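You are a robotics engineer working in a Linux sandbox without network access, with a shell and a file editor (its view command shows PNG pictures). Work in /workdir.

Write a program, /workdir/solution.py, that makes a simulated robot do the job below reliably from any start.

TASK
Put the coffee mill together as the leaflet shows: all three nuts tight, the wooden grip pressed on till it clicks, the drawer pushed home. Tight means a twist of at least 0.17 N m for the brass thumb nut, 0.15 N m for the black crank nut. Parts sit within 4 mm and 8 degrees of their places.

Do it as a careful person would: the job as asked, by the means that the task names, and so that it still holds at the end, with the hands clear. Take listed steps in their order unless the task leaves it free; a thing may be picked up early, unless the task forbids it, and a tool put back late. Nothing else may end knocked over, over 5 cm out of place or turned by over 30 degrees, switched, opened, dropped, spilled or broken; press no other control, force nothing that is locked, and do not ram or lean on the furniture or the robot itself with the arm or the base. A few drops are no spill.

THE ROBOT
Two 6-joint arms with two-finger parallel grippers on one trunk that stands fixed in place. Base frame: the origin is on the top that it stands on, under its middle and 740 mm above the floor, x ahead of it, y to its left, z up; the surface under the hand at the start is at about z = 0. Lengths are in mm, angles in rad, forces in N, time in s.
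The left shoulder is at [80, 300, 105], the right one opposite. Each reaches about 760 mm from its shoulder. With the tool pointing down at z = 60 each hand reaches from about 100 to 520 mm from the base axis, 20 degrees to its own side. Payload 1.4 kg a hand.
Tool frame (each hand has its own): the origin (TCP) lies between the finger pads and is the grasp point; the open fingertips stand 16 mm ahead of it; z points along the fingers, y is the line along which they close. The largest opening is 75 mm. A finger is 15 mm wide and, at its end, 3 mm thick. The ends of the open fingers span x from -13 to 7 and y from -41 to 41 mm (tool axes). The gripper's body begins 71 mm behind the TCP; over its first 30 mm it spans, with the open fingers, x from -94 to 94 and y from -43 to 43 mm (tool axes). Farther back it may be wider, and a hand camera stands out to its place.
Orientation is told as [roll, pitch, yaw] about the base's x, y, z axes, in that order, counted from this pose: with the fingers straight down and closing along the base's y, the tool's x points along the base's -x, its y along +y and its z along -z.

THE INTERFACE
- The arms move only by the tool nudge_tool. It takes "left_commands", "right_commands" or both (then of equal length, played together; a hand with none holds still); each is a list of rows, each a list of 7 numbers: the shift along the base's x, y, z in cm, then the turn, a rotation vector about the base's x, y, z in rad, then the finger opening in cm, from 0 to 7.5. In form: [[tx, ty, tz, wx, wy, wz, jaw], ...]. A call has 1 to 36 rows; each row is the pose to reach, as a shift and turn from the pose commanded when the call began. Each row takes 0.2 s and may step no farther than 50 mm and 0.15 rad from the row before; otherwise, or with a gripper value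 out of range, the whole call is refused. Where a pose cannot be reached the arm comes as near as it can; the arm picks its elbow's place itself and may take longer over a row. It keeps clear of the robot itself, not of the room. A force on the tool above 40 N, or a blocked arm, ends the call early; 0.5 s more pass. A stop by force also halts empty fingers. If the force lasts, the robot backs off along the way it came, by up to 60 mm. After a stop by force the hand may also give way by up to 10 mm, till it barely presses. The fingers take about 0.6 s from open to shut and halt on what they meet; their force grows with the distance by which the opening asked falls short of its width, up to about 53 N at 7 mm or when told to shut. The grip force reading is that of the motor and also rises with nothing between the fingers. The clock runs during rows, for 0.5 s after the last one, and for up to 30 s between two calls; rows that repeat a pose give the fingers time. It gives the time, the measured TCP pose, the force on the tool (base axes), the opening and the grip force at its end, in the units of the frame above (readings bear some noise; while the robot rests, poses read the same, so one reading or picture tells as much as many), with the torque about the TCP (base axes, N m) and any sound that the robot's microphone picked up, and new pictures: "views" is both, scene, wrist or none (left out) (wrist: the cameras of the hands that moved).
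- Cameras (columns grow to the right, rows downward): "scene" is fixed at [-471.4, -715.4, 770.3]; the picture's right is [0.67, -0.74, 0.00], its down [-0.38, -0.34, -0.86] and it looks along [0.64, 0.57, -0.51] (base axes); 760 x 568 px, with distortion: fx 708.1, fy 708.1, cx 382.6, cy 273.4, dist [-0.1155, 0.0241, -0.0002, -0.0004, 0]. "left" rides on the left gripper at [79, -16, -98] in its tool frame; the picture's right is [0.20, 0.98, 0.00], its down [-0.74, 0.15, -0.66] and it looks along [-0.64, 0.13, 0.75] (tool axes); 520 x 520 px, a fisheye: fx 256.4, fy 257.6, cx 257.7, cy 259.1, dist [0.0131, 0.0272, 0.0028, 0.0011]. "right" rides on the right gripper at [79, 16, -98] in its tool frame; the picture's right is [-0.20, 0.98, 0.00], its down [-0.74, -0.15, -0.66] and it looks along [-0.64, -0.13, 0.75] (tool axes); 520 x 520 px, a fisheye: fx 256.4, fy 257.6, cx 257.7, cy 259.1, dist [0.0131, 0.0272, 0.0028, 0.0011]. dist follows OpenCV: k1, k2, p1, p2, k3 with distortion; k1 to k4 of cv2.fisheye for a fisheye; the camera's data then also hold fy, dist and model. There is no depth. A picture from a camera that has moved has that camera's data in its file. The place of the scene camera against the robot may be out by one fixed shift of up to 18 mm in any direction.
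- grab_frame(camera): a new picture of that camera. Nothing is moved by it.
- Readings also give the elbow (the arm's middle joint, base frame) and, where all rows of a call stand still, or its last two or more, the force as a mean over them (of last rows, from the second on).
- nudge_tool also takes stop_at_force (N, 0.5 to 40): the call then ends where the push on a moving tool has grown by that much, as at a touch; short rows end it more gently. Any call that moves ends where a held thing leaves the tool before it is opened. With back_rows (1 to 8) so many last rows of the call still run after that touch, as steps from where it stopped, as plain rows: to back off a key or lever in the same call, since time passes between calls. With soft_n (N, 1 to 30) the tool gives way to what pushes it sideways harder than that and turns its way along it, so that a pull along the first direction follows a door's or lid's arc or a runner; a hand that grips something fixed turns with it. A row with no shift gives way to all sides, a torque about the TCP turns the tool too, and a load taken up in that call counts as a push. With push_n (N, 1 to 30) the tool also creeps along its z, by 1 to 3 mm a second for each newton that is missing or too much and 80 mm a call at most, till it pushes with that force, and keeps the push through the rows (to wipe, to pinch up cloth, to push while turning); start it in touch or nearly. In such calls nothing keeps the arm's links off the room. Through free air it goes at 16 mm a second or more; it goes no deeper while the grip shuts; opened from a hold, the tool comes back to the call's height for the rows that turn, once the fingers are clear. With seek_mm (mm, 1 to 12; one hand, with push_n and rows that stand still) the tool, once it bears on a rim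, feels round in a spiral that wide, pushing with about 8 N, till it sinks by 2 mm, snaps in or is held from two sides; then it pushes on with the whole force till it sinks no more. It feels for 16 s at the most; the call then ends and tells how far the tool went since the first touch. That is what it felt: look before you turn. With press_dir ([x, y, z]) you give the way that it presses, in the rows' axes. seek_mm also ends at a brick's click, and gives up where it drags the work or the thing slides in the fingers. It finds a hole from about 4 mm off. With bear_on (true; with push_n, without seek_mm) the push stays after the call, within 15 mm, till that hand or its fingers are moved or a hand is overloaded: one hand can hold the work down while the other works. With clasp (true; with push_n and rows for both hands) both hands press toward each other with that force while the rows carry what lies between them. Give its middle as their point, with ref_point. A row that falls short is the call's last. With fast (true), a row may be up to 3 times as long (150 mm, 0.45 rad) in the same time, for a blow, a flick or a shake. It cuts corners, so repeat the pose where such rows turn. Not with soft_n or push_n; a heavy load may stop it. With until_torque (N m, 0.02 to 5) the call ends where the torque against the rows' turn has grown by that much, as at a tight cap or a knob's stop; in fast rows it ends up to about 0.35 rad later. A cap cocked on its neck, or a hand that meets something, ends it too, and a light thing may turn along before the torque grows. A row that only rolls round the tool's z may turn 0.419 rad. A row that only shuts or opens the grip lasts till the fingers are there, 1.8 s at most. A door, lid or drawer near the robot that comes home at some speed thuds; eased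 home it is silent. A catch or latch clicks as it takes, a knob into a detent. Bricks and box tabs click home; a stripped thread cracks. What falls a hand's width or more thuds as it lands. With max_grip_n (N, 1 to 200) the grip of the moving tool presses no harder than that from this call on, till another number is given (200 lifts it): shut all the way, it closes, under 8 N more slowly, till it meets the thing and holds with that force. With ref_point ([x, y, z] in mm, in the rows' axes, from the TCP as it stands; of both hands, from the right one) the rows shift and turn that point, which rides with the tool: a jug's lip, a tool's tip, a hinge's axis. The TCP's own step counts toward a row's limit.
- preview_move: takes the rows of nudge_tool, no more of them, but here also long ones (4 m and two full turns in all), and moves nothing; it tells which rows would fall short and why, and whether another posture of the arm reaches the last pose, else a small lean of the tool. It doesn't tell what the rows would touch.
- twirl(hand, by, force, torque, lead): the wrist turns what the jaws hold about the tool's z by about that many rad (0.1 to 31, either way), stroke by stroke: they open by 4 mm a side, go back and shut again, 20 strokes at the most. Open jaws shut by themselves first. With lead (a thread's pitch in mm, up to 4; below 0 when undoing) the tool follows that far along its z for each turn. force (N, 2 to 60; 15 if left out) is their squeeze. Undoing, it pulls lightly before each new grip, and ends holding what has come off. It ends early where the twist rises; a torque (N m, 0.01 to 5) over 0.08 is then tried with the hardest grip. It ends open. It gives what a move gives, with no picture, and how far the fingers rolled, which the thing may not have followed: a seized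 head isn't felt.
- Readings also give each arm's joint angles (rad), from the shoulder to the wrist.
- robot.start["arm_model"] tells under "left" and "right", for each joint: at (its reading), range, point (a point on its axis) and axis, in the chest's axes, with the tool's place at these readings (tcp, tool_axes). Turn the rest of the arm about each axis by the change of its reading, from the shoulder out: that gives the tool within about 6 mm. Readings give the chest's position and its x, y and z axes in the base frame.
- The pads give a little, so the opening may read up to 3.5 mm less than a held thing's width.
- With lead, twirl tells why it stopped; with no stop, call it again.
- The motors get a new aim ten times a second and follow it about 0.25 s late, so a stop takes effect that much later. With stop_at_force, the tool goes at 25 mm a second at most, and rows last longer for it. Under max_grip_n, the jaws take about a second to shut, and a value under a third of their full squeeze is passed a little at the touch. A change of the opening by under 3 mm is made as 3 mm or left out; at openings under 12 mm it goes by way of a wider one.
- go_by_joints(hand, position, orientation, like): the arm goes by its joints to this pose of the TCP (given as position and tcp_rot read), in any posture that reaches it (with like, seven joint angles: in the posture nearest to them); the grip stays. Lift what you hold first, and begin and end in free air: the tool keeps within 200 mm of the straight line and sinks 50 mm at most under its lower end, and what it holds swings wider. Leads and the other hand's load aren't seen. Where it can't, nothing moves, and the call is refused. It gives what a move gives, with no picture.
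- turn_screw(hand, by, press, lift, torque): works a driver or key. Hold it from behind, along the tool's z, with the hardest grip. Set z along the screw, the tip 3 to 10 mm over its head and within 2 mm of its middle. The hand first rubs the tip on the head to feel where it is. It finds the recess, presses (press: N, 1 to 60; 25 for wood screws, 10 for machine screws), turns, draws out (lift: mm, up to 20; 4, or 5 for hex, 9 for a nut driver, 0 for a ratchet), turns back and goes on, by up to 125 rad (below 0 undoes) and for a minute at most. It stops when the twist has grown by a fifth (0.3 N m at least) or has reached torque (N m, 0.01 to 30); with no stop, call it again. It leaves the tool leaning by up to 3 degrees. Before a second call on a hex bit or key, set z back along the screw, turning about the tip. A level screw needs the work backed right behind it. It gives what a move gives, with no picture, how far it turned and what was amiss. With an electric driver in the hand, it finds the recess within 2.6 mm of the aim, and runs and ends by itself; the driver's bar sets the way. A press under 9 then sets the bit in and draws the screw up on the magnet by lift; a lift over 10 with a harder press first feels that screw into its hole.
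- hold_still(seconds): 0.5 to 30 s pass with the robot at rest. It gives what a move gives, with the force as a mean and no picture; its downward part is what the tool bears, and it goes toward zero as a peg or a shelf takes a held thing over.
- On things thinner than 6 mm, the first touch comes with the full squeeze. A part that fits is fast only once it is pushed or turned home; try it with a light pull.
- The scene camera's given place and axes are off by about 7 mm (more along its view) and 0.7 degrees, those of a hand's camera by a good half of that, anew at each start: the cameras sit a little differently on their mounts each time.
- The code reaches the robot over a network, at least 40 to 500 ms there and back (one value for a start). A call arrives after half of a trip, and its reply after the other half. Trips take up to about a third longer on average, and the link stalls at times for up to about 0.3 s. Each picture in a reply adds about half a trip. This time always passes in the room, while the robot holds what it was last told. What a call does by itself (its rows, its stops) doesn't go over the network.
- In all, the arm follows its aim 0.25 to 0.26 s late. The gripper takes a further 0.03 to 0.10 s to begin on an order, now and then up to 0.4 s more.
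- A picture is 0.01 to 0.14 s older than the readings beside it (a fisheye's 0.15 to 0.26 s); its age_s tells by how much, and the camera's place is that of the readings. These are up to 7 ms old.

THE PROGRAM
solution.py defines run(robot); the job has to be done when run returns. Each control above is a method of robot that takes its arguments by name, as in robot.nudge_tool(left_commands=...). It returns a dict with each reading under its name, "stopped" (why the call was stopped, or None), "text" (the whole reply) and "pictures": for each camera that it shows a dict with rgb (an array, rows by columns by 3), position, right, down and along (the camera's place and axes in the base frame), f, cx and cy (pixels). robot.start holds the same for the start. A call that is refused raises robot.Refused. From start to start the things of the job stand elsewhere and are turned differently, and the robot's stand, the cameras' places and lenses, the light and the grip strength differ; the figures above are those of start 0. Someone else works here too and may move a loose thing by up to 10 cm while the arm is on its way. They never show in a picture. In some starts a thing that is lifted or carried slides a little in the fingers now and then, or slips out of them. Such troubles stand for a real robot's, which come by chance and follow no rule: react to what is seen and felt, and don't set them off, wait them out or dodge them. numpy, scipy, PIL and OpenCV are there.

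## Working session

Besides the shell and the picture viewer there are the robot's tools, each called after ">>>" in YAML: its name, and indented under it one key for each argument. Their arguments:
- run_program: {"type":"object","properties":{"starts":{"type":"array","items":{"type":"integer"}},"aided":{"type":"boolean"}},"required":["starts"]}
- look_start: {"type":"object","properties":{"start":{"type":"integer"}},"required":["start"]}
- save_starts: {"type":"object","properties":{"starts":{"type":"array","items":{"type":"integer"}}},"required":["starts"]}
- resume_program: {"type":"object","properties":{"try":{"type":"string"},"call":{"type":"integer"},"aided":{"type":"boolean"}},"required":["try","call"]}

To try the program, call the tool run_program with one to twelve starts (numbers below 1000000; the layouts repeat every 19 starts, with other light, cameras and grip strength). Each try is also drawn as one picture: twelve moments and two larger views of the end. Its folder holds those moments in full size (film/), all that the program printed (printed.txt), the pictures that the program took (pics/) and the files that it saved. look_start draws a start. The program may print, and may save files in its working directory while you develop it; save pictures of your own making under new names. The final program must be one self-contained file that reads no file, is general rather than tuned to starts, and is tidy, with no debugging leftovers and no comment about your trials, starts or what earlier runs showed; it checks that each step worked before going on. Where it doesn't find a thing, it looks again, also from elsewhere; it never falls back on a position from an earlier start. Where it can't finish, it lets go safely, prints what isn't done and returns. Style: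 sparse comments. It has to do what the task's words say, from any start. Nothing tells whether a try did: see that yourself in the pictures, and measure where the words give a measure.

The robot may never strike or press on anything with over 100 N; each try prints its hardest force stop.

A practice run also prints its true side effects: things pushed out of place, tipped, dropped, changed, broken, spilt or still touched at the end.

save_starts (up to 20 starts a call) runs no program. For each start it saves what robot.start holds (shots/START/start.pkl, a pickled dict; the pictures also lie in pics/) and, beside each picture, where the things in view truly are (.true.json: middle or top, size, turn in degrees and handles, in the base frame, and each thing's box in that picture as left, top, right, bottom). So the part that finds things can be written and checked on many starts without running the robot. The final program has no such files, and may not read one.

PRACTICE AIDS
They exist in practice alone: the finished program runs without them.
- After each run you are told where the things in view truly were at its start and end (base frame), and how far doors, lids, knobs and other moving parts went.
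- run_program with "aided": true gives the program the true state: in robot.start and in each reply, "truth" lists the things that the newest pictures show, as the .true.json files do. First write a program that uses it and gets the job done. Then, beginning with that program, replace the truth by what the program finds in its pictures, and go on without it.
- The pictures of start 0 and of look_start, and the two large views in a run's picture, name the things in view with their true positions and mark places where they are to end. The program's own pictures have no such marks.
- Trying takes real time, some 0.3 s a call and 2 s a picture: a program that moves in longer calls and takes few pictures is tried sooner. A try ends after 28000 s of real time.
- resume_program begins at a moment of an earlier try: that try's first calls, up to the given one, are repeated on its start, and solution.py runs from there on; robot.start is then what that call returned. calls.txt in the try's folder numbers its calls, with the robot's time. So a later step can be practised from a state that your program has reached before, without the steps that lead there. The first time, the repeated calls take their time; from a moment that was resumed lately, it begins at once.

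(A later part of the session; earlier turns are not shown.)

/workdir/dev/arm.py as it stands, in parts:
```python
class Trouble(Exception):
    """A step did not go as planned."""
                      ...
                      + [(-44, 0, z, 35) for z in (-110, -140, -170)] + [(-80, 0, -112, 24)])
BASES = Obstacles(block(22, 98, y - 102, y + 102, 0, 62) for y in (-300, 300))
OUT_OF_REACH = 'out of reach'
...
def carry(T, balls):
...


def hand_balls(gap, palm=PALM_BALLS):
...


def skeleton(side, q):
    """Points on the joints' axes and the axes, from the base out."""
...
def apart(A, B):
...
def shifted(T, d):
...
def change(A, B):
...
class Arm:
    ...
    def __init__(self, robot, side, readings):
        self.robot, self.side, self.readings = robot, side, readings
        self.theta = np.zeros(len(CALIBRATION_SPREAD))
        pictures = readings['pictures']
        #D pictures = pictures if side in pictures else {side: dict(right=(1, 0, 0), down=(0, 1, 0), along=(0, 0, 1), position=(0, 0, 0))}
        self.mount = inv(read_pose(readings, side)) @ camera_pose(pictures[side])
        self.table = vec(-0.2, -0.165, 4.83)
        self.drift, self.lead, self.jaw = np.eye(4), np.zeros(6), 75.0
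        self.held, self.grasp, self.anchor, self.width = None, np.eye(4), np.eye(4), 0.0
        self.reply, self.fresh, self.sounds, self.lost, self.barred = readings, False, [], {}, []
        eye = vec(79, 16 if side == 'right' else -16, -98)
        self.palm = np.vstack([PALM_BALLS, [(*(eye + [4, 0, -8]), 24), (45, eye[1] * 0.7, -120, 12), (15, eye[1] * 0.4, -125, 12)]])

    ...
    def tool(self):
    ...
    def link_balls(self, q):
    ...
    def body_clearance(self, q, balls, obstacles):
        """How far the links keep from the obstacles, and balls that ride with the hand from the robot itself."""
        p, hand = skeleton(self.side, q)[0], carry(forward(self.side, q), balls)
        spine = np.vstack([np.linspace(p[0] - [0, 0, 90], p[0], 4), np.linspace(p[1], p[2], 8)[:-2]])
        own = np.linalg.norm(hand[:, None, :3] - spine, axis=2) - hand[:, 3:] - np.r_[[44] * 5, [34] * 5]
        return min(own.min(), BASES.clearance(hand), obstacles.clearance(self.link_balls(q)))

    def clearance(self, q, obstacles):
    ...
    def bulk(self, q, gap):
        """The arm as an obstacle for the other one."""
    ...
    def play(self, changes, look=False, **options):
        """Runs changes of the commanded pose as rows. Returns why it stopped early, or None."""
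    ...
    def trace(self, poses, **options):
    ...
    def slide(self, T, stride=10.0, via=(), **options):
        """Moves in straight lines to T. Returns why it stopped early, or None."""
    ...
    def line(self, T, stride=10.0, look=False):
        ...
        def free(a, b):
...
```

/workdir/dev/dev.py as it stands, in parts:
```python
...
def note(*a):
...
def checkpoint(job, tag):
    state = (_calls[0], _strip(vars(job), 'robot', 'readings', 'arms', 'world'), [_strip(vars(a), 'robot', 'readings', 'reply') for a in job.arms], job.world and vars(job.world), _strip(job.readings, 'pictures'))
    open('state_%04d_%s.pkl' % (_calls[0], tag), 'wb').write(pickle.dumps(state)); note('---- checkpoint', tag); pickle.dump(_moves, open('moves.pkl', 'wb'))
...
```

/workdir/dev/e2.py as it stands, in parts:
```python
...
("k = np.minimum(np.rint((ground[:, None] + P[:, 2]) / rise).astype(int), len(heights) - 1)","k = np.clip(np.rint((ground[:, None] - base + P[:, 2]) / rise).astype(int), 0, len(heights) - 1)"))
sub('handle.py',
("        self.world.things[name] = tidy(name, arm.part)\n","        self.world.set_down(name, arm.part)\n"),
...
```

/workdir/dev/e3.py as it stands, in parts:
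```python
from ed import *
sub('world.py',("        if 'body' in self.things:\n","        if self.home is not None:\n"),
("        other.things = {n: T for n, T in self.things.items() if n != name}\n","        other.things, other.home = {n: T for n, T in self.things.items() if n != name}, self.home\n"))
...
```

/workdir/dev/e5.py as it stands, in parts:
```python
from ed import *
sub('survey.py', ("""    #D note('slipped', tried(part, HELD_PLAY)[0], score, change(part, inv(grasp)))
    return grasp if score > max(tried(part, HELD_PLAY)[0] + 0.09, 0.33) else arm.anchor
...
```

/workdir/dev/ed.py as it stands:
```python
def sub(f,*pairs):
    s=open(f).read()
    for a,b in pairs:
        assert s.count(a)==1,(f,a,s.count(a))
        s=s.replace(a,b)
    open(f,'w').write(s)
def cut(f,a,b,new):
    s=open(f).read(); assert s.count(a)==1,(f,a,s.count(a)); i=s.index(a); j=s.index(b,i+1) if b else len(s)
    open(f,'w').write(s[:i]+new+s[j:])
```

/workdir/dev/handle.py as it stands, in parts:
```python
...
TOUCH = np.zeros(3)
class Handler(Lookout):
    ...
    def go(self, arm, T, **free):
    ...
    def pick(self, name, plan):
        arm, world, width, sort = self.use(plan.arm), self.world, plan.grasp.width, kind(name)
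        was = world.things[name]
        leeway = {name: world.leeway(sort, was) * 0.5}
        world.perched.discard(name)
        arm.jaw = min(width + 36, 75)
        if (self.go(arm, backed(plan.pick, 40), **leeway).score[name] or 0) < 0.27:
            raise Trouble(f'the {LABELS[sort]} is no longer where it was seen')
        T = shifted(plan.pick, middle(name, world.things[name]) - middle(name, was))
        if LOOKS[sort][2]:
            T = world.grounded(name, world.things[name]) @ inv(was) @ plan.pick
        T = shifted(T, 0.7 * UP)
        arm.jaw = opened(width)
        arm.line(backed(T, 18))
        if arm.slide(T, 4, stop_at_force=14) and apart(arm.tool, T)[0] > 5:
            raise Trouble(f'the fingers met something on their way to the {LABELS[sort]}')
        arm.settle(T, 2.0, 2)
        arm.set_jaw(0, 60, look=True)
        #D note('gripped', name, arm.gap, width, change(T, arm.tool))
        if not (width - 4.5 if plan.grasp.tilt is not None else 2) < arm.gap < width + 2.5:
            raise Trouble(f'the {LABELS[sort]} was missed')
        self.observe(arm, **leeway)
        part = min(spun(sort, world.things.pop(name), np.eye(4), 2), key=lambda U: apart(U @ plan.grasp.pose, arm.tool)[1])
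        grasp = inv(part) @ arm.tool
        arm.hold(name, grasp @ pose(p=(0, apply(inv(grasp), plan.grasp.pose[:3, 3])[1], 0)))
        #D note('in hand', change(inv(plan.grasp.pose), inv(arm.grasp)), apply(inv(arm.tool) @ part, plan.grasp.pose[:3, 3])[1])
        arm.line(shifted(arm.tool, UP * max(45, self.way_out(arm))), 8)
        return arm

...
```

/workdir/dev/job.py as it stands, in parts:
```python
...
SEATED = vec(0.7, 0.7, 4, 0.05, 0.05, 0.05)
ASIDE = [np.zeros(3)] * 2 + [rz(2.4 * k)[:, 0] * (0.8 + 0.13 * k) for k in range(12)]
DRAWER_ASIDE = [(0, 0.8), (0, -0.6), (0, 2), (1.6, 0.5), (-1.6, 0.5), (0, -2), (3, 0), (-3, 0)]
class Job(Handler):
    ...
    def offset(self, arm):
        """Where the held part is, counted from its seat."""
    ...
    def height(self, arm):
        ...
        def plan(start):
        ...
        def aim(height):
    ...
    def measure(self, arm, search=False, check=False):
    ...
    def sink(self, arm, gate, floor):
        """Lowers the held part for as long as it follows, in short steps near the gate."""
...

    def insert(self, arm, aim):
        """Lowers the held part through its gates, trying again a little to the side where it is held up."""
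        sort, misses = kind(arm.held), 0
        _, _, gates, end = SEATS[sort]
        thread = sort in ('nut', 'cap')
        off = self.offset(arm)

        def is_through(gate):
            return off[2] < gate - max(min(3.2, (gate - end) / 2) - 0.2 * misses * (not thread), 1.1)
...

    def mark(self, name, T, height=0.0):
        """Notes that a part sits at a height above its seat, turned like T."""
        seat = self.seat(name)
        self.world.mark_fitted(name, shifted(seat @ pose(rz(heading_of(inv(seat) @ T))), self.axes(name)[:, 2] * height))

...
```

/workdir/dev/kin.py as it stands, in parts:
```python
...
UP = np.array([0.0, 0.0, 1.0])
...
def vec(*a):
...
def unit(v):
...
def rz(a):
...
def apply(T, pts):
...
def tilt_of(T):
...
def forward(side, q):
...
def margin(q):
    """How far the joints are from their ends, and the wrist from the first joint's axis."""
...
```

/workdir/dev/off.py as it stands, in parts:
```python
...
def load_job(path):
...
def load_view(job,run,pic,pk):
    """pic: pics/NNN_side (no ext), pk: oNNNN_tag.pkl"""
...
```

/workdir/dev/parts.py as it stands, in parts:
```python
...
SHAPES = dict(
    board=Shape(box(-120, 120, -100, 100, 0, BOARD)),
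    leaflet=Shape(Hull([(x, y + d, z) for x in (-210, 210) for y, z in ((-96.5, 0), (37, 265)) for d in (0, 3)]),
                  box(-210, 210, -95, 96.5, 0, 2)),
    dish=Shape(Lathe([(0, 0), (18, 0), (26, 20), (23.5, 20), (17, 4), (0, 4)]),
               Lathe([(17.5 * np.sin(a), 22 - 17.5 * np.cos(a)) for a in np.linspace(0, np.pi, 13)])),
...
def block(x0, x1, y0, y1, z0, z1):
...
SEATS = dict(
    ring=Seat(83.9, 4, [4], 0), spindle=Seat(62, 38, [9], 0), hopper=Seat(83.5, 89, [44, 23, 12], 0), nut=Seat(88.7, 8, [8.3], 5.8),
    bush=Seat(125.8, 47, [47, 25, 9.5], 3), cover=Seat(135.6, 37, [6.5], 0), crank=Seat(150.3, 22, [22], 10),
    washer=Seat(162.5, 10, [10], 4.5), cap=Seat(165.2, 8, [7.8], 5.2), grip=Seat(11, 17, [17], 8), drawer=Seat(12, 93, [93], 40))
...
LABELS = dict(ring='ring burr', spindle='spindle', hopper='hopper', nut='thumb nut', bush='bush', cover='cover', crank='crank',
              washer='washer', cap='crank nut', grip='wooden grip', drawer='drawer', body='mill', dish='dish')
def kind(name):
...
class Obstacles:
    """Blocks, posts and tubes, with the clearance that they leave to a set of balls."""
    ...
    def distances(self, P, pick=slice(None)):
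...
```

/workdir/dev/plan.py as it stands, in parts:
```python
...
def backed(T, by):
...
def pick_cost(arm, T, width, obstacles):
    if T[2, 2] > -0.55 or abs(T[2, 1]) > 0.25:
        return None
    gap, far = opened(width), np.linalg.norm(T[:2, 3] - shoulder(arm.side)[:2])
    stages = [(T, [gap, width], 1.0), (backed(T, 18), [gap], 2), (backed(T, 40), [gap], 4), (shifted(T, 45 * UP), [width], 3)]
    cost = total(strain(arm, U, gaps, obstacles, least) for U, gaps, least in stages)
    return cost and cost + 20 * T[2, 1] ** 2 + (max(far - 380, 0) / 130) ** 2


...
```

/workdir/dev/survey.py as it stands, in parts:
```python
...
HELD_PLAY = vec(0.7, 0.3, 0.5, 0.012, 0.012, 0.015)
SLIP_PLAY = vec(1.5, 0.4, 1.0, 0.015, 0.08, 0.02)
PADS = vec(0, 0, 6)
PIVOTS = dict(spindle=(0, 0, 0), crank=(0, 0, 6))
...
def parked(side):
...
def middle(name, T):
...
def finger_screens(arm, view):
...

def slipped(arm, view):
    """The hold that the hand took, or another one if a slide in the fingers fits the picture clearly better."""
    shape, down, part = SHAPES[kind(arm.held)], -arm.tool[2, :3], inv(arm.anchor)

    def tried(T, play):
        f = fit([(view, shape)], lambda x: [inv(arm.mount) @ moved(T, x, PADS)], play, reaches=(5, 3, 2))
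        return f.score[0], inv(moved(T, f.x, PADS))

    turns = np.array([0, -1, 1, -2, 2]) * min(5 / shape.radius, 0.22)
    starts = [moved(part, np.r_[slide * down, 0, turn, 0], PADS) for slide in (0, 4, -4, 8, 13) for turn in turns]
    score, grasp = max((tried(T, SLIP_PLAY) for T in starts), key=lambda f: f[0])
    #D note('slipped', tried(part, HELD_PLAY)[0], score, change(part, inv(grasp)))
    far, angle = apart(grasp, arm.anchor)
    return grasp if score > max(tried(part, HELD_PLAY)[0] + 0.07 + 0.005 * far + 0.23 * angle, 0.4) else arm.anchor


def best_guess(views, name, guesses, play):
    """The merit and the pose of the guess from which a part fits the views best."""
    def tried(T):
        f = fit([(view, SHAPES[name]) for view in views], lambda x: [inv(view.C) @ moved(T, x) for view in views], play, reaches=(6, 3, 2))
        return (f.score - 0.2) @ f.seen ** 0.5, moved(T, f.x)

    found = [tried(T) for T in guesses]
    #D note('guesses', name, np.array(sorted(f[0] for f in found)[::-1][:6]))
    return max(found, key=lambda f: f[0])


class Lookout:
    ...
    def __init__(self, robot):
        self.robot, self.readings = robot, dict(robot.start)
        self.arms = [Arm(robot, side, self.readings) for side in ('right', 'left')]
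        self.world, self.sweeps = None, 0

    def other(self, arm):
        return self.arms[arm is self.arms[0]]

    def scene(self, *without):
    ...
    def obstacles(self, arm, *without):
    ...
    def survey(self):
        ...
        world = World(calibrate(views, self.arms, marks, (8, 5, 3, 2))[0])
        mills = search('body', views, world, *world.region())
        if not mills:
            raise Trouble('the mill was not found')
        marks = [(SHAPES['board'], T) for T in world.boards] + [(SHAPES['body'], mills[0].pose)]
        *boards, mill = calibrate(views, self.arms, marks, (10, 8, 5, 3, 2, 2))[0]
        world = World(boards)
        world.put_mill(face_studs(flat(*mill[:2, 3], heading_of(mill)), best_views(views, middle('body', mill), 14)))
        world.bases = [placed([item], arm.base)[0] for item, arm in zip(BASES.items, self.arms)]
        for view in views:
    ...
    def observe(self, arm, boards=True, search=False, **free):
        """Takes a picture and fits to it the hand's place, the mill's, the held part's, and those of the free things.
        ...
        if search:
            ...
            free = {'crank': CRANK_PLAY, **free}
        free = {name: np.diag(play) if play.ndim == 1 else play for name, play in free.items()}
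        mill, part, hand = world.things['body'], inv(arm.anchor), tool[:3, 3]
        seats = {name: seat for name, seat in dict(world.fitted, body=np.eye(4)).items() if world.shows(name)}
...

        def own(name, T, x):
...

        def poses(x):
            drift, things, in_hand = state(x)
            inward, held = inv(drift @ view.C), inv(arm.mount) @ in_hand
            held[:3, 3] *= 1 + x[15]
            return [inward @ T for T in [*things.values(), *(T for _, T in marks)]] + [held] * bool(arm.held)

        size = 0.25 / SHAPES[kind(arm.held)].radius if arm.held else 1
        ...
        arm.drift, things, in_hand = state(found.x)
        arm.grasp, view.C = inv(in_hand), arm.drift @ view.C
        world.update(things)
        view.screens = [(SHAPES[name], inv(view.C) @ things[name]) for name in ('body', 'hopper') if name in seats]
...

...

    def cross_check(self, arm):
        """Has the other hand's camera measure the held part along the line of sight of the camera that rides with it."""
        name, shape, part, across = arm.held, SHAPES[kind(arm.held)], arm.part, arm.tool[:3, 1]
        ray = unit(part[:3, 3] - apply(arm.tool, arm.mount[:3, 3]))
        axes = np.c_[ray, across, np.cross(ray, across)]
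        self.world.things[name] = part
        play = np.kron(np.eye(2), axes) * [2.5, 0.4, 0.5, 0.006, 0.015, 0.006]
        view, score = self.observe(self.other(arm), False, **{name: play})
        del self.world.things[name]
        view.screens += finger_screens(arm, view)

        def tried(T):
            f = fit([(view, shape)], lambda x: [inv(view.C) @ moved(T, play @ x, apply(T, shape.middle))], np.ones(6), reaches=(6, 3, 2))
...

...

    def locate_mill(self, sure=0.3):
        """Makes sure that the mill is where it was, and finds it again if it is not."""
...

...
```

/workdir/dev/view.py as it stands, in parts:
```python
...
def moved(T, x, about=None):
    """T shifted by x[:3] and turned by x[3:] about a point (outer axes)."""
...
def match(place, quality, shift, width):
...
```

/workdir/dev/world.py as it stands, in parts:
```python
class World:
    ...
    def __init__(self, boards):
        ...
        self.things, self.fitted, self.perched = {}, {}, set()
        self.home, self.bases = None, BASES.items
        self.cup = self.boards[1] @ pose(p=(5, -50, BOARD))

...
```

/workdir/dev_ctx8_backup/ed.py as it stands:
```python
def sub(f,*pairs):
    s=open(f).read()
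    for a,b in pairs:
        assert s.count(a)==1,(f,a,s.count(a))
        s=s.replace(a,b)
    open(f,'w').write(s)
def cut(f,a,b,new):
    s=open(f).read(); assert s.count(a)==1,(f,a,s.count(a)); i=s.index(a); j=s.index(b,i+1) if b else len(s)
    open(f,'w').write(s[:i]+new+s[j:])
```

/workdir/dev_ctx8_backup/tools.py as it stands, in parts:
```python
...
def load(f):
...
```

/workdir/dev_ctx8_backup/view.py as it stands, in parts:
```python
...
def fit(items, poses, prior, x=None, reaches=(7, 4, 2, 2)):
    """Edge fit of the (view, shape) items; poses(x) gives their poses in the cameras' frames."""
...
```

```bash
cd /workdir/dev; grep -E "^(25|26|27|568|569) " ../runs/040_start39/trace.txt | cut -c1-700; cat > t31.py <<'E'
from off import *
M=pickle.load(open('../runs/'+sys.argv[1]+'/moves.pkl','rb'))
for n,side,path,orders,q,lead,push,stop,opt,held in M:
    if stop=='out of reach':
        print(n,side,'rows',len(path),'goal',path[-1],'got',q,'margins',np.array([margin(p) for p in path]).round(2))
        k=np.argmin([np.abs(p-q).max() for p in path]); print('  nearest',k,path[k], forward(side,q)[:3,3])
E
./py t31.py 040_start39
```

```text
25 nudge_tool left (20, [9.17, 26.46, 16.99, -0.13, -0.41, 2.09, 7.5]) {'views': 'none'} [266.2, 492.6, 264.7] [-1.7, -1.2, -2.9] [-0.09, 0.01, -0.04] 74.7 None {}
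26 nudge_tool right (36, [-7.94, 73.01, -10.95, 0.01, 0.06, 2.13, 7.5]) {'views': 'none'} [189.1, 227.3, 159.5] [-0.3, -2.2, 0.3] [-0.09, -0.04, -0.03] 75.0 None {}
27 nudge_tool right (7, [-3.02, 1.35, -9.87, -0.1, 0.02, 0.06, 7.5]) {'views': 'wrist'} [158.2, 248.9, 89.6] [-1.2, -5.5, -1.4] [-0.03, 0.02, -0.03] 75.0 None {'right hand out of reach, approached as far as the arm can': 'row 4 (row 4: the arm would meet the other arm; short by 8.0 mm and 0.017 rad)'}
568 nudge_tool left (16, [3.83, 34.01, -0.81, 0.02, 0.2, 1.51, 7.5]) {'views': 'none'} [266.5, 491.6, 268.0] [-1.0, -1.8, -4.0] [0.06, -0.03, -0.02] 75.0 None {}
569 nudge_tool right (33, [-10.29, 64.27, -5.59, -0.11, -0.42, 0.98, 2.79]) {'views': 'wrist'} [178.5, 142.4, 213.4] [1.4, -5.3, -3.0] [0.01, 0.05, 0.07] 28.3 None {'right hand out of reach, approached as far as the arm can': 'row 31 (row 31: the arm would meet the other arm; short by 8.0 mm and 0.017 rad)'}
27 right rows 43 goal [ 1.38  0.91  0.81  0.92 -0.04 -0.02] got [ 1.38  0.87  0.76  0.96 -0.04 -0.02] margins [0.33 0.25 0.17 0.18 0.18 0.19 0.2  0.2  0.21 0.22 0.22 0.23 0.24 0.25 0.25 0.26 0.27 0.27 0.28 0.29 0.3  0.3  0.31 0.32 0.32 0.33 0.34 0.34 0.35 0.36 0.37 0.37 0.38
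 0.39 0.39 0.4  0.41 0.42 0.48 0.55 0.57 0.59 0.61]
  nearest 40 [ 1.38  0.9   0.75  0.96 -0.04 -0.02] [158.2 248.9  89.6]
569 right rows 33 goal [1.61 0.54 1.   1.27 1.02 1.19] got [1.57 0.53 0.99 1.3  0.99 1.18] margins [0.34 0.34 0.33 0.33 0.33 0.33 0.32 0.32 0.32 0.32 0.31 0.31 0.31 0.3  0.3  0.3  0.3  0.29 0.29 0.29 0.29 0.28 0.28 0.28 0.27 0.27 0.27 0.27 0.26 0.26 0.26 0.26 0.26]
  nearest 31 [1.58 0.53 1.01 1.27 1.01 1.18] [178.5 142.4 213.4]
570 right rows 7 goal [1.57 0.61 0.71 1.49 0.99 1.18] got [1.57 0.53 0.99 1.3  0.99 1.18] margins [0.23 0.21 0.18 0.14 0.11 0.08 0.04]
  nearest 0 [1.57 0.53 0.99 1.3  0.99 1.18] [178.3 142.4 213.4]
```

```bash
cd /workdir/dev; cat > t32.py <<'E'
from off import *
job=load_job('../runs/040_start39/state_0569_trouble.pkl'); R,L=job.arms
for q,gap in ((vec(1.38,0.87,0.76,0.96,-0.04,-0.02),75),(vec(1.57,0.53,0.99,1.3,0.99,1.18),28)):
    ql=parked('left'); items=L.bulk(ql,75); ob=Obstacles(items)
    for nm,balls in (('hand',carry(forward('right',q),hand_balls(gap,R.palm))),('links',R.link_balls(q))):
        d=ob.distances(balls[:,:3])-balls[:,3]; i,j=np.unravel_index(d.argmin(),d.shape)
        print(nm,d.min(),'item',i,items[i][0][:3,3],items[i][1],'ball',j,balls[j])
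print(skeleton('left',parked('left'))[0])
E
./py t32.py; grep -h -o "the arm would[^;)]*" ../runs/0[34]*/trace.txt | sort | uniq -c; grep -h "other arm" ../runs/0[34]*/trace.txt | cut -c1-150 | head -20
```

```text
hand -0.8912342996248324 item 1 [ 65.08 304.73 156.16] [  44. 1000.   44.] ball 45 [115.93 287.61 193.29  10.54]
links 42.20194121916602 item 3 [ 45.96 286.92 258.48] [  44. 1000.   44.] ball 9 [167.77 257.99 294.29  39.  ]
hand 60.917385945346396 item 4 [ 36.4  278.02 309.63] [  44. 1000.   44.] ball 123 [ 98.86 174.99 257.47  16.  ]
links -0.35321955267535543 item 6 [ 26.84 269.11 360.79] [  52. 1000.   52.] ball 9 [ 60.39 184.9  357.06  39.  ]
[[ 60.   300.   105.  ]
 [ 74.63 313.63 105.  ]
 [ 26.84 269.11 360.79]
 [187.83 419.09 484.14]
 [220.24 449.27 424.86]]
      8 the arm would meet the other arm
     13 the arm would meet the robot's body
729 nudge_tool right (3, [-0.06, -0.24, 1.47, -0.01, 0.01, 0.0, 7.5]) {'views': 'none', 'stop_at_force': 20} [185.4, -62.0, 111.1] [-0.9, -1.4, -2.1] 
754 nudge_tool left (11, [2.8, -0.05, 0.03, -0.0, -0.0, -0.0, 0.0]) {'views': 'wrist', 'stop_at_force': 13} [137.1, 66.1, 55.2] [-3.9, -1.2, 7.1] [0.1
790 nudge_tool left (10, [2.43, 0.21, -0.0, 0.01, 0.01, -0.0, 0.0]) {'views': 'wrist', 'stop_at_force': 13} [150.2, 67.5, 55.9] [-2.5, 2.7, -2.0] [0.0
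239 nudge_tool right (24, [-11.94, 52.96, -12.81, 0.24, -0.56, 2.01, 7.5]) {'views': 'wrist'} [218.6, 6.4, 146.8] [0.6, 1.9, 1.8] [-0.08, 0.02, -0.02]
30 nudge_tool right (32, [7.93, 59.45, -10.56, 0.09, -0.36, 3.01, 7.5]) {'views': 'wrist'} [377.3, 101.4, 172.3] [-6.5, -2.2, -4.2] [0.37, -0.49, -0.0
27 nudge_tool right (7, [-3.02, 1.35, -9.87, -0.1, 0.02, 0.06, 7.5]) {'views': 'wrist'} [158.2, 248.9, 89.6] [-1.2, -5.5, -1.4] [-0.03, 0.02, -0.03] 7
569 nudge_tool right (33, [-10.29, 64.27, -5.59, -0.11, -0.42, 0.98, 2.79]) {'views': 'wrist'} [178.5, 142.4, 213.4] [1.4, -5.3, -3.0] [0.01, 0.05, 0.
570 nudge_tool right (6, [-0.04, -0.25, 3.29, -0.01, -0.0, -0.0, 2.79]) {'views': 'none', 'stop_at_force': 20} [178.3, 142.4, 213.4] [0.6, -0.6, 1.0] 
```

```bash
cd /workdir/dev; R=../runs/040_start40; python mont.py 0.8 3 $R/o0083_locate_nut1.png $R/o0084_obs_nut1.png $R/o0089_obs_nut1.png; ./lg 040_start39 120 150 216 | grep -E "turn|true" | cut -c1-200 | tail -8;  ./lg 040_start39 200 640 704 | grep -E "turn|true" | tail -8
```

```text
[153] turn 0 False None 2.77 [-3.61 -1.32 3.7 ] [-1.50 1.70 0.80] 0.04 24.10
[203] turn 12 False stop21: the torque grew by the amount 2.11 [-2.07 1.06 1.08] [0.40 -0.10 -0.20] -0.10 24
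[205] true [([306 88 98] [89 108] 14 0)]
[208] turn 13 True stop4: the torque grew by the amount 0.06 [-0.22 -0.1 2.81] [2.10 -0.90 0.80] 0.03 23.20
[210] true [([306 88 98] [89 108] 10 0)]
[213] turn 14 True stop4: the torque grew by the amount 0.05 [-0.18 -0.25 1.6 ] [1.80 0.40 0.10] -0.04 23.20
[689] turn 18 False stop10: the torque grew by the amount 0.86 [ 4.72 -1.8 -0.01] [-0.40 0.30 -2.70] -0.05 25.60
[691] true [([247 119 177] [165 189] -86 1) ([241 78 164] [149 179] -98 1)]
[695] turn 19 True stop31: the torque grew by the amount 0.76 [ 3.21 0.95 -2.59] [-1.40 0.90 -0.90] -0.05 26.10
[697] true [([247 119 177] [165 189] -129 1) ([236 79 164] [149 179] -105 1)]
[701] turn 20 True stop4: the torque grew by the amount 0.02 [ 3.22 3.73 -0.05] [0.10 1.50 0.30] -0.05 25.90
```

View /tmp/a.png

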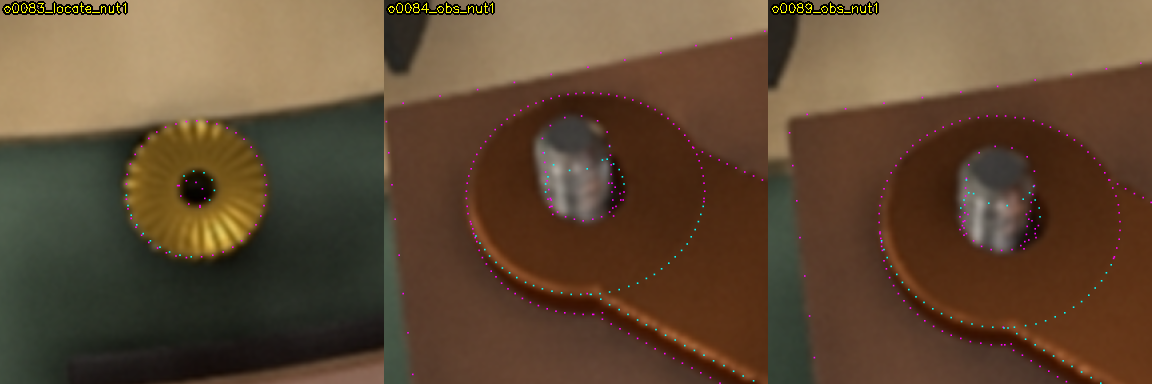

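```bash
cd /workdir/dev; R=../runs/040_start39; OBS=1 ./lg 040_start39 210 709 723; python mont.py 0.7 4 $R/o0710_locate_grip.png $R/o0715_obs_grip.png $R/o071[789]_obs_grip.png $R/o072[02]_obs_grip.png 2>&1 | tail -1; ls $R | grep -E "^o07(1[0-9]|2[0-2]).*png"
```

```text
[710] obs [0. 0.85 2.46][-0.5 -0.6 -0.3] mill [-0.63 1.27 -0.01] (crank [ 0.01 -0.02 -0.07][ 2.3 -0.6 0.4]) hop:42 nut:36 cov:40 bod:60 boa:82
[710] locate grip [(0.41 1.30 77) (0.41 1.30 78) (0.24 0.20 77) (0.20 -0 75)]
[710] plan grip right 2.46 27.97 53.49 [-2.85 0. 26.83]
[711] obs [ 4.04 0.28 -3.11][-0.3 0.2 0.2] mill [0. 0. 0.] (crank [0. 0. 0.][0. 0. 0.]) (grip [ 1.4 -0.31 0.01][ 0. 0. -0.6]) gri:48 boa:93
[715] gripped grip 26.80 28.80 [0.81 0.85 0.65][ 0.6 -0.5 0. ]
[715] obs [ 3.55 0.55 -3.72][-0.3 0.6 -0.2] mill [0. 0. 0.] (crank [0. 0. 0.][0. 0. 0.]) (grip [-0.79 2.62 -0.03][-0. 0. 5.]) gri:22 boa:90
[715] in hand [ 1.03 -2.21 1.58][ 2.7 -0.3 -3.9] 0.88
[717] slipped 0.15 0.57 [-5.59 1.02 1.22][ -0.8 -11.8 1.4]
[717] obs [-0.63 0.28 -0.01][-0.3 0.2 0.1] mill [ 1.42 -0.62 -0. ] grip [ 0.15 -0.09 -0.05][-0.5 0.1 0.6] -0.38 (crank [0.37 0.01 0.08][-0.2 -1.2 -0.2]) hop:60 nut:57 nut:54 cov:50 cra:34 cap:36 bod:63 gri:58
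[717] at mill 0.63
[719] watch left [-189.12 98.84 -1.2 ] [ 0.53 0.8 -0.28]
[719] obs [0.09 2.02 0.15][-0.9 -0.2 -0.8] mill [-0. -0. 0.] (crank [-0.32 -0.89 -0.48][ 0.7 2. -0.5]) (grip [-0.28 -0.47 0.2 ][-0.2 0. 0. ]) hop:54 nut:39 cov:59 cra:44 cap:32 bod:63 gri:28
[719] cross 0.63 0.28 [-0.37 -0. 0.13]
[720] obs [-0.36 0.79 0.07][ 0. -0.2 0. ] mill [ 0.82 -1.78 -0. ] grip [ 0.07 -0.06 -0.05][-0.5 0. 0.5] -0.36 (crank [ 0.3 -0.28 -0.2 ][-0.8 -0.8 0.4]) hop:61 nut:54 nut:52 cov:50 cra:44 cap:44 bod:62 gri:48
[720] at [ 0.94 2.36 21.78] 3.12 [-1.60 -2.70 -2.30] [([223 38 200] [179 221] -150 12)]
[721] peck 17 [ 0.73 0.16 17.27] None
[722] slipped 0.48 0.52 [ 0.71 0.45 -0.98][-0.8 0.1 1.1]
[722] obs [ 0.58 -0.17 0.19][-0.1 0. -0.1] mill [-1.3 0.38 0. ] grip [ 0.01 -0.11 -0.07][-0.5 -0. 0.5] -0.20 (crank [ 0.12 -0.18 -0.1 ][ 0.5 -0.9 -0. ]) hop:60 nut:51 nut:55 cov:52 cra:46 cap:38 bod:62 gri:48
[722] at [ 2.82 -1.21 18.66] 1.58 [0.80 0.30 5.40] [([224 35 196] [175 217] -150 12)]
[722] HELD UP
[723] peck 17 [ 0.32 -0.1 18.53] None
o0710_locate_grip.png
o0710_obs_crank.png
o0711_obs_grip.png
o0715_obs_grip.png
o0717_obs_grip.png
o0719_obs_grip.png
o0720_obs_grip.png
o0722_obs_grip.png
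```

View /tmp/a.png

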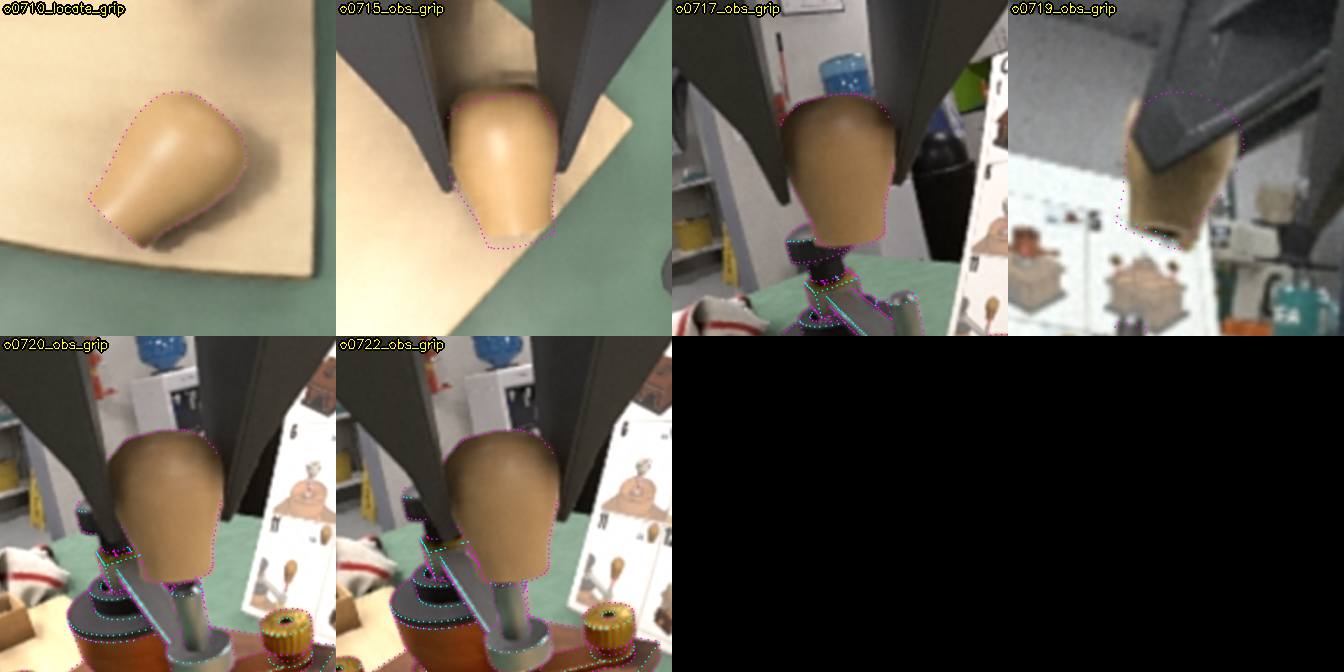

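```bash
cd /workdir/dev; cat t27.py; ls ../runs/040_start39/pics | sed -n '200,204p'; cat > e8.py <<'E'
from ed import *
cut('survey.py', 'def slipped(', 'def best_guess', '''def pitches(name):
    return np.array([0, -1, 1, -2, 2]) * min(4 / SHAPES[kind(name)].radius, 0.17)


def oddness(A, B):
    """What a fit has to gain for a held part to count as moved from A to B."""
    return 0.005 * np.linalg.norm(apply(B @ inv(A), PADS) - PADS) + 0.4 * apart(A, B)[1]


def slipped(arm, view):
    """The hold that the hand took, or another one if a slide in the fingers fits the picture clearly better."""
    shape, down, part = SHAPES[kind(arm.held)], -arm.tool[2, :3], inv(arm.anchor)

    def tried(T, play):
        f = fit([(view, shape)], lambda x: [inv(arm.mount) @ moved(T, x, PADS)], play, reaches=(5, 3, 2))
        T = moved(T, f.x, PADS)
        return f.score[0] - oddness(part, T), T

    starts = [moved(part, np.r_[slide * down, 0, turn, 0], PADS) for slide in (0, 4, -4, 8, 13) for turn in pitches(arm.held)]
    score, T = max((tried(T, SLIP_PLAY) for T in starts), key=lambda f: f[0])
    #D note('slipped', tried(part, HELD_PLAY)[0], score, change(part, T))
    return inv(T) if score > max(tried(part, HELD_PLAY)[0] + 0.07, 0.33) else arm.anchor


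def two_view_hold(arm, view):
    """The hold that best fits both the hand's own last picture and one from the side; None if that shows too little."""
    shape, part, outer = SHAPES[kind(arm.held)], inv(arm.grasp), inv(view.C) @ arm.tool
    ray = unit(apply(part, shape.middle) - arm.mount[:3, 3])

    def tried(T):
        f = fit([(view, shape), (arm.seen, shape)],
                lambda x: [outer @ shifted(moved(T, x, PADS), x[6:]), inv(arm.mount) @ moved(T, x, PADS)], CROSS_PLAY, reaches=(6, 3, 2))
        T = moved(T, f.x, PADS)
        return f.score @ [1, 0.6] - oddness(part, T), f.score[0] * (f.seen[0] > 20), T

    starts = [moved(part, np.r_[ray * by, 0, turn, 0], PADS) for by in (0, -3.5, 3.5) for turn in pitches(arm.held)]
    _, score, T = max(map(tried, starts), key=lambda f: f[0])
    #D note('   cross', score, change(part, T), change(part, T)[:3] @ ray)
    return inv(T) if score > 0.3 else None


''')
cut('survey.py', '    def cross_check', '    def locate_mill', '''    def cross_check(self, arm):
        """Has the other hand's camera measure what the camera that rides with the held part cannot."""
        name = arm.held
        self.world.things[name] = arm.part
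        view, score = self.observe(self.other(arm), False, **{name: vec(2, 2, 2, 0.02, 0.02, 0.02)})
        del self.world.things[name]
        view.screens += finger_screens(arm, view)
        grasp = two_view_hold(arm, view) if (score['body'] or 0) > 0.33 else None
        if grasp is not None:
            arm.grasp = arm.anchor = grasp

''')
sub('survey.py', ("SLIP_PLAY = vec(1.5, 0.4, 1.0, 0.015, 0.08, 0.02)\n", "SLIP_PLAY = vec(1.5, 0.4, 1.0, 0.015, 0.04, 0.02)\nCROSS_PLAY = vec(2, 0.4, 2, 0.012, 0.02, 0.015, 0.5, 0.5, 0.5)\n"),
  ("        arm.grasp, view.C = inv(in_hand), arm.drift @ view.C\n", "        arm.grasp, arm.seen, view.C = inv(in_hand), view, arm.drift @ view.C\n"),
  ("        free = {name: np.diag(play) if play.ndim == 1 else play for name, play in free.items()}\n", "        free = {name: np.diag(play) if play.ndim == 1 else play for name, play in free.items()}\n"),
  ("        self.world, self.sweeps = None, 0\n", """        self.world, self.sweeps = None, 0
        for arm in self.arms:
            other = self.other(arm)
            arm.neighbours = Obstacles(BASES + other.bulk(parked(other.side), 75))
"""), ("zip(BASES.items, self.arms)", "zip(BASES, self.arms)"))
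sub('world.py', ("None, BASES.items", "None, BASES"))
sub('arm.py', ("BASES = Obstacles(block(22, 98, y - 102, y + 102, 0, 62) for y in (-300, 300))", "BASES = [block(22, 98, y - 102, y + 102, 0, 62) for y in (-300, 300)]"),
  ("""        return min(own.min(), BASES.clearance(hand), obstacles.clearance(self.link_balls(q)))
""", """        links = self.link_balls(q)
        return min(own.min(), self.neighbours.clearance(hand, 25), obstacles.clearance(links), self.neighbours.clearance(links, 25))
"""),
  ("        self.reply, self.fresh, self.sounds, self.lost, self.barred = readings, False, [], {}, []\n", "        self.reply, self.seen, self.fresh, self.sounds, self.lost = readings, None, False, [], {}\n        self.neighbours, self.barred = Obstacles(BASES), []\n"))
sub('dev.py', ("'robot', 'readings', 'reply')", "'robot', 'readings', 'reply', 'seen', 'neighbours')"))
sub('plan.py', ("    return cost and cost + 20 * T[2, 1] ** 2 + (max(far - 380, 0) / 130) ** 2\n",
 """    if cost:
        sight = np.linspace(apply(backed(T, 40), arm.mount[:3, 3]), apply(T, (0, 0, -5)), 14)
        return cost + 20 * T[2, 1] ** 2 + (max(far - 380, 0) / 130) ** 2 + 3 * (obstacles.distances(sight).min() < 3)
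"""))
sub('handle.py', ("""        if (self.go(arm, backed(plan.pick, 40), **leeway).score[name] or 0) < 0.27:
""", """        score = self.go(arm, backed(plan.pick, 40), **leeway).score[name]
        if score is not None and score < (0.27 if self.sure else 0):
""".replace("(0.27 if self.sure else 0)", "0.27")))
sub('job.py', ("ASIDE = [np.zeros(3)] * 2 + [rz(2.4 * k)[:, 0] * (0.8 + 0.13 * k) for k in range(12)]", "ASIDE = [np.zeros(3)] * 3 + [rz(2.4 * k)[:, 0] * (0.6 + 0.11 * k) for k in range(15)]"))
cut('job.py', '    def insert(', '    def mark(', '''    def pass_gate(self, arm, aim, gate):
        """Lowers the held part past a height at which it may be held up, trying again a little to the side if it is."""
        sort, off, bias = kind(arm.held), self.offset(arm), np.zeros(3)
        end, last, thread = SEATS[sort].short, gate == SEATS[sort].gates[-1], sort in ('nut', 'cap')
        lean = self.world.things['spindle'][:3, 2] * [1, 1, 0] * (not last)
        centre = lean * (gate + 66) * (1 if np.linalg.norm(lean) > 0.03 else 0.3)
        for misses, aside in enumerate(centre + ASIDE):
            through = gate - max(min(3.2, (gate - end) / 2) - 0.2 * misses * (not thread), 1.1)
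            if off[2] < through and (not last or np.hypot(*off[:2]) < 3.5):
                return
            if off[2] > gate + 11:
                arm.slide(shifted(aim(gate + 5), aside), 4, look=True, push=TOUCH, stop_at_force=13)
                off = self.measure(arm)
                if off[2] > gate + 11:
                    arm.line(shifted(arm.tool, 4 * UP), 4, look=True)
                    off = self.measure(arm, True)
                    continue
            high = max(off[2], gate + 3)
            via = [shifted(arm.tool, (high - off[2]) * UP), *(shifted(aim(height), aside - bias) for height in (high, gate + 2))]
            arm.slide(shifted(aim(gate - 2.5), aside - bias), 2, via, push=TOUCH, stop_at_force=13)
            #D note('   peck', gate, (aside - bias)[:2], self.offset(arm), arm.reply['stopped'] and 'STOP')
            if self.height(arm) < gate - 0.5:
                self.sink(arm, gate, end - 0.7 if last else gate - 4.8)
            off = self.offset(arm)
            if last or off[2] >= through:
                off = self.measure(arm, off[2] >= through, thread or misses % 3 == 2)
                #D off[2] < through or note('   HELD UP')
            error = (off - aside) * [1, 1, 0]
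            bias = np.clip(bias + 0.5 * error * (np.linalg.norm(error) > 2), -2.5, 2.5)
        raise Trouble(f'the {LABELS[sort]} does not go down')

    def insert(self, arm, aim):
        for gate in SEATS[kind(arm.held)].gates:
            self.pass_gate(arm, aim, gate)

''')
E
./py e8.py
```

```text
"""re-anchor triggers on saved held views, anchor = pick-time grasp"""
from off import *
import re
for s in sys.argv[1:]:
    run=glob.glob(f'../runs/*_start{s}')[-1]; job=load_job(sorted(glob.glob(run+'/state_*step3.pkl') or glob.glob(run+'/state_*step2.pkl'))[0])
    calls=[int(l.split()[0]) for l in open(run+'/trace.txt') if "'views': 'wrist'" in l]
    pics=sorted(glob.glob(run+'/pics/*.png'),key=lambda f:int(os.path.basename(f).split('_')[0]))[3:]
    pic={c:os.path.basename(p)[:-4] for c,p in zip(calls,pics)}
    for ln in open(run+'/log.txt'):
        m=re.match(r'\[(\d+)\] gripped (\w+)',ln)
        if not m: continue
        n,name=int(m[1]),m[2]
        try: p0=pickle.load(open(run+'/o%04d_obs.pkl'%n,'rb'))
        except FileNotFoundError: continue
        g0=inv(p0[5][name])@p0[3]@inv(p0[4]); out=[]
        for k in range(n+1,n+12):
            f=run+'/o%04d_obs.pkl'%k
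            if not os.path.exists(f) or pickle.load(open(f,'rb'))[6]!=name: continue
            v=load_view(job,run,pic[k],os.path.basename(f)); arm=v.arm; T=v.things[name]
            g=inv(T)@v.C@inv(arm.mount); g0s=min(spun(kind(name),np.eye(4),g0,1),key=lambda U:apart(U,g)[1])
            class A: held=name; tool=v.C@inv(arm.mount); anchor=g0s; mount=arm.mount
            shape=SHAPES[kind(name)]; part=inv(g0s)
            f0=fit([(v,shape)],lambda x:[inv(A.mount)@moved(part,x,PADS)],HELD_PLAY,reaches=(5,3,2))
            r=slipped(A,v); out.append('%.2f%s'%(f0.score[0],'' if r is A.anchor else str(change(part,inv(r))[[0,2,4]]*[1,1,57])))
        print(s,n,name,*out)
385_left.png
389_left.json
389_left.png
390_left.json
390_left.png
```

```bash
cd /workdir/dev; cat > t33.py <<'E'
"""two-view hold on saved pairs"""
from off import *
import re
for s in sys.argv[1:]:
    run=glob.glob(f'../runs/*_start{s}')[-1]; job=load_job(sorted(glob.glob(run+'/state_*step3.pkl') or glob.glob(run+'/state_*step2.pkl'))[0])
    calls=[int(l.split()[0]) for l in open(run+'/trace.txt') if "'views': 'wrist'" in l]
    pics=sorted(glob.glob(run+'/pics/*.png'),key=lambda f:int(os.path.basename(f).split('_')[0]))[3:]
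    pic={c:os.path.basename(p)[:-4] for c,p in zip(calls,pics)}; L=open(run+'/log.txt').read().split('\n'); last=None
    for i,ln in enumerate(L):
        m=re.match(r'\[(\d+)\] +cross (.*)',ln)
        if not m: continue
        n=int(m[1])
        for k in range(n-1,n-9,-1):
            f=run+'/o%04d_obs.pkl'%k
            if os.path.exists(f) and pickle.load(open(f,'rb'))[6]: name=pickle.load(open(f,'rb'))[6]; break
        else: continue
        if (name,)==last: continue
        last=(name,)
        own=load_view(job,run,pic[k],os.path.basename(f)); v=load_view(job,run,pic[n],'o%04d_obs.pkl'%n); T=own.things[name]
        class A: held=name; mount=own.arm.mount; tool=own.C@inv(mount); grasp=inv(T)@tool; seen=own; gap=own.gap
        for w in (own,v): w.screens=[(SHAPES[x],inv(w.C)@w.things[x]) for x in ('body','hopper') if x in w.things and x!=name]
        v.screens+=finger_screens(A,v); t=time.time()
        g=two_view_hold(A,v); tr=next((l for l in L[i:] if re.match(r'\[\d+\] +at ',l)),''); tr=re.findall(r'\] -?\d+ (\d+)\)',tr)
        if g is None: print(s,n,name,'none'); continue
        U=A.tool@inv(g); ray=unit(middle(name,T)-own.C[:3,3])
        print(s,n,name,'tilt %.1f -> %.1f'%(np.degrees(tilt_of(T)),np.degrees(tilt_of(U))),'true',tr,'ray %.1f'%((middle(name,U)-middle(name,T))@ray),'| old',m[2],'%.1fs'%(time.time()-t))
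E
./py t33.py 39 23 24 26 28 30 31 33 2>&1 | tail -70
```

```text
39 49 ring tilt 0.8 -> 0.7 true [] ray 0.9 | old 0.57 0.62 [1.69 0.16 0.2 ] 0.2s
39 64 spindle tilt 1.0 -> 1.0 true [] ray 1.7 | old 0.59 0.45 [ 2.53  0.09 -0.05] 0.3s
39 84 hopper tilt 2.2 -> 1.9 true [] ray -0.1 | old 0.61 0.51 [-0.02 -0.16 -0.32] 1.0s
39 138 nut1 tilt 0.2 -> 0.5 true [] ray -0.4 | old 0.63 0.50 [-0.27 -0.02 -0.46] 0.2s
39 225 nut2 tilt 0.6 -> 0.4 true [] ray 1.1 | old 0.53 0.44 [1.34 0.03 0.4 ] 0.2s
39 331 bush tilt 0.7 -> 0.5 true [] ray -1.6 | old 0.67 0.40 [-1.95 -0.09  0.19] 0.2s
39 422 cover tilt 0.5 -> 0.2 true [] ray 0.1 | old 0.62 0.63 [0.21 0.11 0.83] 0.2s
39 454 crank tilt 1.1 -> 1.1 true [] ray 0.1 | old 0.61 0.42 [ 0.3   0.02 -0.38] 0.6s
39 473 washer tilt 0.3 -> 0.5 true [] ray -0.3 | old 0.70 0.44 [-0.45  0.08  0.  ] 0.1s
39 547 cap tilt 0.7 -> 0.8 true [] ray -0.4 | old 0.62 0.57 [-0.62 -0.06 -0.3 ] 0.2s
39 719 grip tilt 13.6 -> 5.5 true [] ray -0.4 | old 0.63 0.28 [-0.37 -0.    0.13] 0.2s
39 780 drawer tilt 1.2 -> 0.9 true [] ray 0.1 | old 0.59 0.65 [0.51 0.17 0.18] 1.0s
```

```bash
cd /workdir/dev; cat > e9.py <<'E'
from ed import *
sub('survey.py', ("""        f = fit([(view, shape), (arm.seen, shape)],
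                lambda x: [outer @ shifted(moved(T, x, PADS), x[6:]), inv(arm.mount) @ moved(T, x, PADS)], CROSS_PLAY, reaches=(6, 3, 2))
""", """        def poses(x):
            U = moved(T, x, PADS)
            return [outer @ shifted(U, np.cross(ray, x[6:])), inv(arm.mount) @ U]

        f = fit([(view, shape), (arm.seen, shape)], poses, CROSS_PLAY, reaches=(6, 3, 2))
"""), ("""        T = moved(T, f.x, PADS)
        return f.score @ [1, 0.6] - oddness(part, T), f.score[0] * (f.seen[0] > 20), T
""", """        return f.score @ [1, 0.6] - oddness(part, moved(T, f.x, PADS)), f.score[0] * (f.seen[0] > 20), moved(T, f.x, PADS)
"""), ("CROSS_PLAY = vec(2, 0.4, 2, 0.012, 0.02, 0.015", "CROSS_PLAY = vec(2.5, 0.4, 2.5, 0.012, 0.03, 0.015"))
E
./py e9.py; ./py t33.py 39; cat t22.py
```

```text
39 49 ring tilt 0.8 -> 0.8 true [] ray 1.5 | old 0.57 0.62 [1.69 0.16 0.2 ] 0.2s
39 64 spindle tilt 1.0 -> 1.5 true [] ray 2.7 | old 0.59 0.45 [ 2.53  0.09 -0.05] 0.2s
39 84 hopper tilt 2.2 -> 1.9 true [] ray -0.1 | old 0.61 0.51 [-0.02 -0.16 -0.32] 0.9s
39 138 nut1 tilt 0.2 -> 0.5 true [] ray -0.1 | old 0.63 0.50 [-0.27 -0.02 -0.46] 0.2s
39 225 nut2 tilt 0.6 -> 0.3 true [] ray 1.7 | old 0.53 0.44 [1.34 0.03 0.4 ] 0.2s
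39 331 bush tilt 0.7 -> 0.6 true [] ray -1.4 | old 0.67 0.40 [-1.95 -0.09  0.19] 0.2s
39 422 cover tilt 0.5 -> 0.1 true [] ray 0.2 | old 0.62 0.63 [0.21 0.11 0.83] 0.2s
39 454 crank tilt 1.1 -> 1.1 true [] ray 0.3 | old 0.61 0.42 [ 0.3   0.02 -0.38] 0.5s
39 473 washer tilt 0.3 -> 0.5 true [] ray -0.4 | old 0.70 0.44 [-0.45  0.08  0.  ] 0.1s
39 547 cap tilt 0.7 -> 0.8 true [] ray -0.3 | old 0.62 0.57 [-0.62 -0.06 -0.3 ] 0.2s
39 719 grip tilt 13.6 -> 5.9 true [] ray -0.3 | old 0.63 0.28 [-0.37 -0.    0.13] 0.2s
39 780 drawer tilt 1.2 -> 1.0 true [] ray 0.2 | old 0.59 0.65 [0.51 0.17 0.18] 0.9s
"""dry run of planning: for each layout and part, plans fetch (with simulated shifts)"""
from t14 import *
class Done(Exception): pass
def dry(job,name):
    log=[]
    def locate(n): return job.world.things[n]
    def pick(n,plan): job.last=plan; return plan.arm
    def put_down(arm,T,spot):
        p=job.last; part=T@inv(p.grasp.pose); t=np.degrees(tilt_of(part)); rest=min(LOOKS[kind(name)][1][:3],key=lambda r:abs(r-t))
        if not LOOKS[kind(name)][2]: part=pose(tidy(name,part)[:3,:3]@ry(np.radians(rest-t)),part[:3,3])
        else: part=pose(rz(heading_of(part)),part[:3,3])
        job.world.things[name]=part; log.append('%s>%d(%d)@%s'%(arm.side[0],rest,t,spot[:2].astype(int)))
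    def go(*a,**k): raise Done
    job.locate,job.pick,job.put_down,job.go_to_mill=locate,pick,put_down,go; job.find_crank=lambda:0
    t=time.time()
    try:
        {'crank':job.put_on_crank,'nut':lambda:job.start_nut(name),'cap':lambda:job.start_nut(name)}.get(kind(name),lambda:job.bring(name))()
    except Done: p=job.last; log.append('%s %.1f tilt %d/%d'%(p.arm.side[0],p.cost,np.degrees(np.arccos(-p.pick[2,2])),np.degrees(np.arccos(-p.place[2,2]))))
    except Trouble as e: log.append('FAIL '+str(e))
    return ' '.join(log)+' %.0fs'%(time.time()-t)
if __name__=='__main__':
  names=[a for a in sys.argv[1:] if not a.isdigit()] or ORDER
  for L in map(int,filter(str.isdigit,sys.argv[1:])):
    for name in names:
        job=mill_world(L,ORDER[:ORDER.index(name)])
        if name=='drawer':
            job.push=lambda arm,T,out,far,*a:print('  mill pushed',arm.side,-out*far,np.degrees(np.arccos(-T[2,2]))) or 0; job.locate_mill=lambda *a:0; job.planner('drawer')(None) or job.make_room(); del job.push
        if name in job.world.things: print(L,name,dry(job,name),flush=True)
        if name=='drawer':
            job.use=lambda arm:arm
            try: job.push_drawer(50,1)
            except Trouble as e: print(L,'FAIL',e)
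            except Done: pass
```

```bash
cd /workdir/dev; python build.py dev; ./py t22.py nut1 ring 2 1 2>&1 | tail -5
```

```text
2731 lines
    job=mill_world(L,ORDER[:ORDER.index(name)])
  File "/workdir/dev/t14.py", line 21, in mill_world
    w.bases=[placed([item], arm.base)[0] for item, arm in zip(BASES.items, job.arms)]
                                                              ^^^^^^^^^^^
AttributeError: 'list' object has no attribute 'items'
```

```bash
cd /workdir/dev; sed -i 's/BASES.items/BASES/' t14.py; ./py t22.py nut1 ring 2 1 2>&1 | tail -5
```

```text
2 nut1 l 5.4 tilt 4/0 4s
2 ring l 3.1 tilt 0/0 1s
1 nut1 l>90(104)@[300 309] l>0(14)@[405 399] l 4.1 tilt 10/10 24s
1 ring l 5.4 tilt 10/10 1s
```

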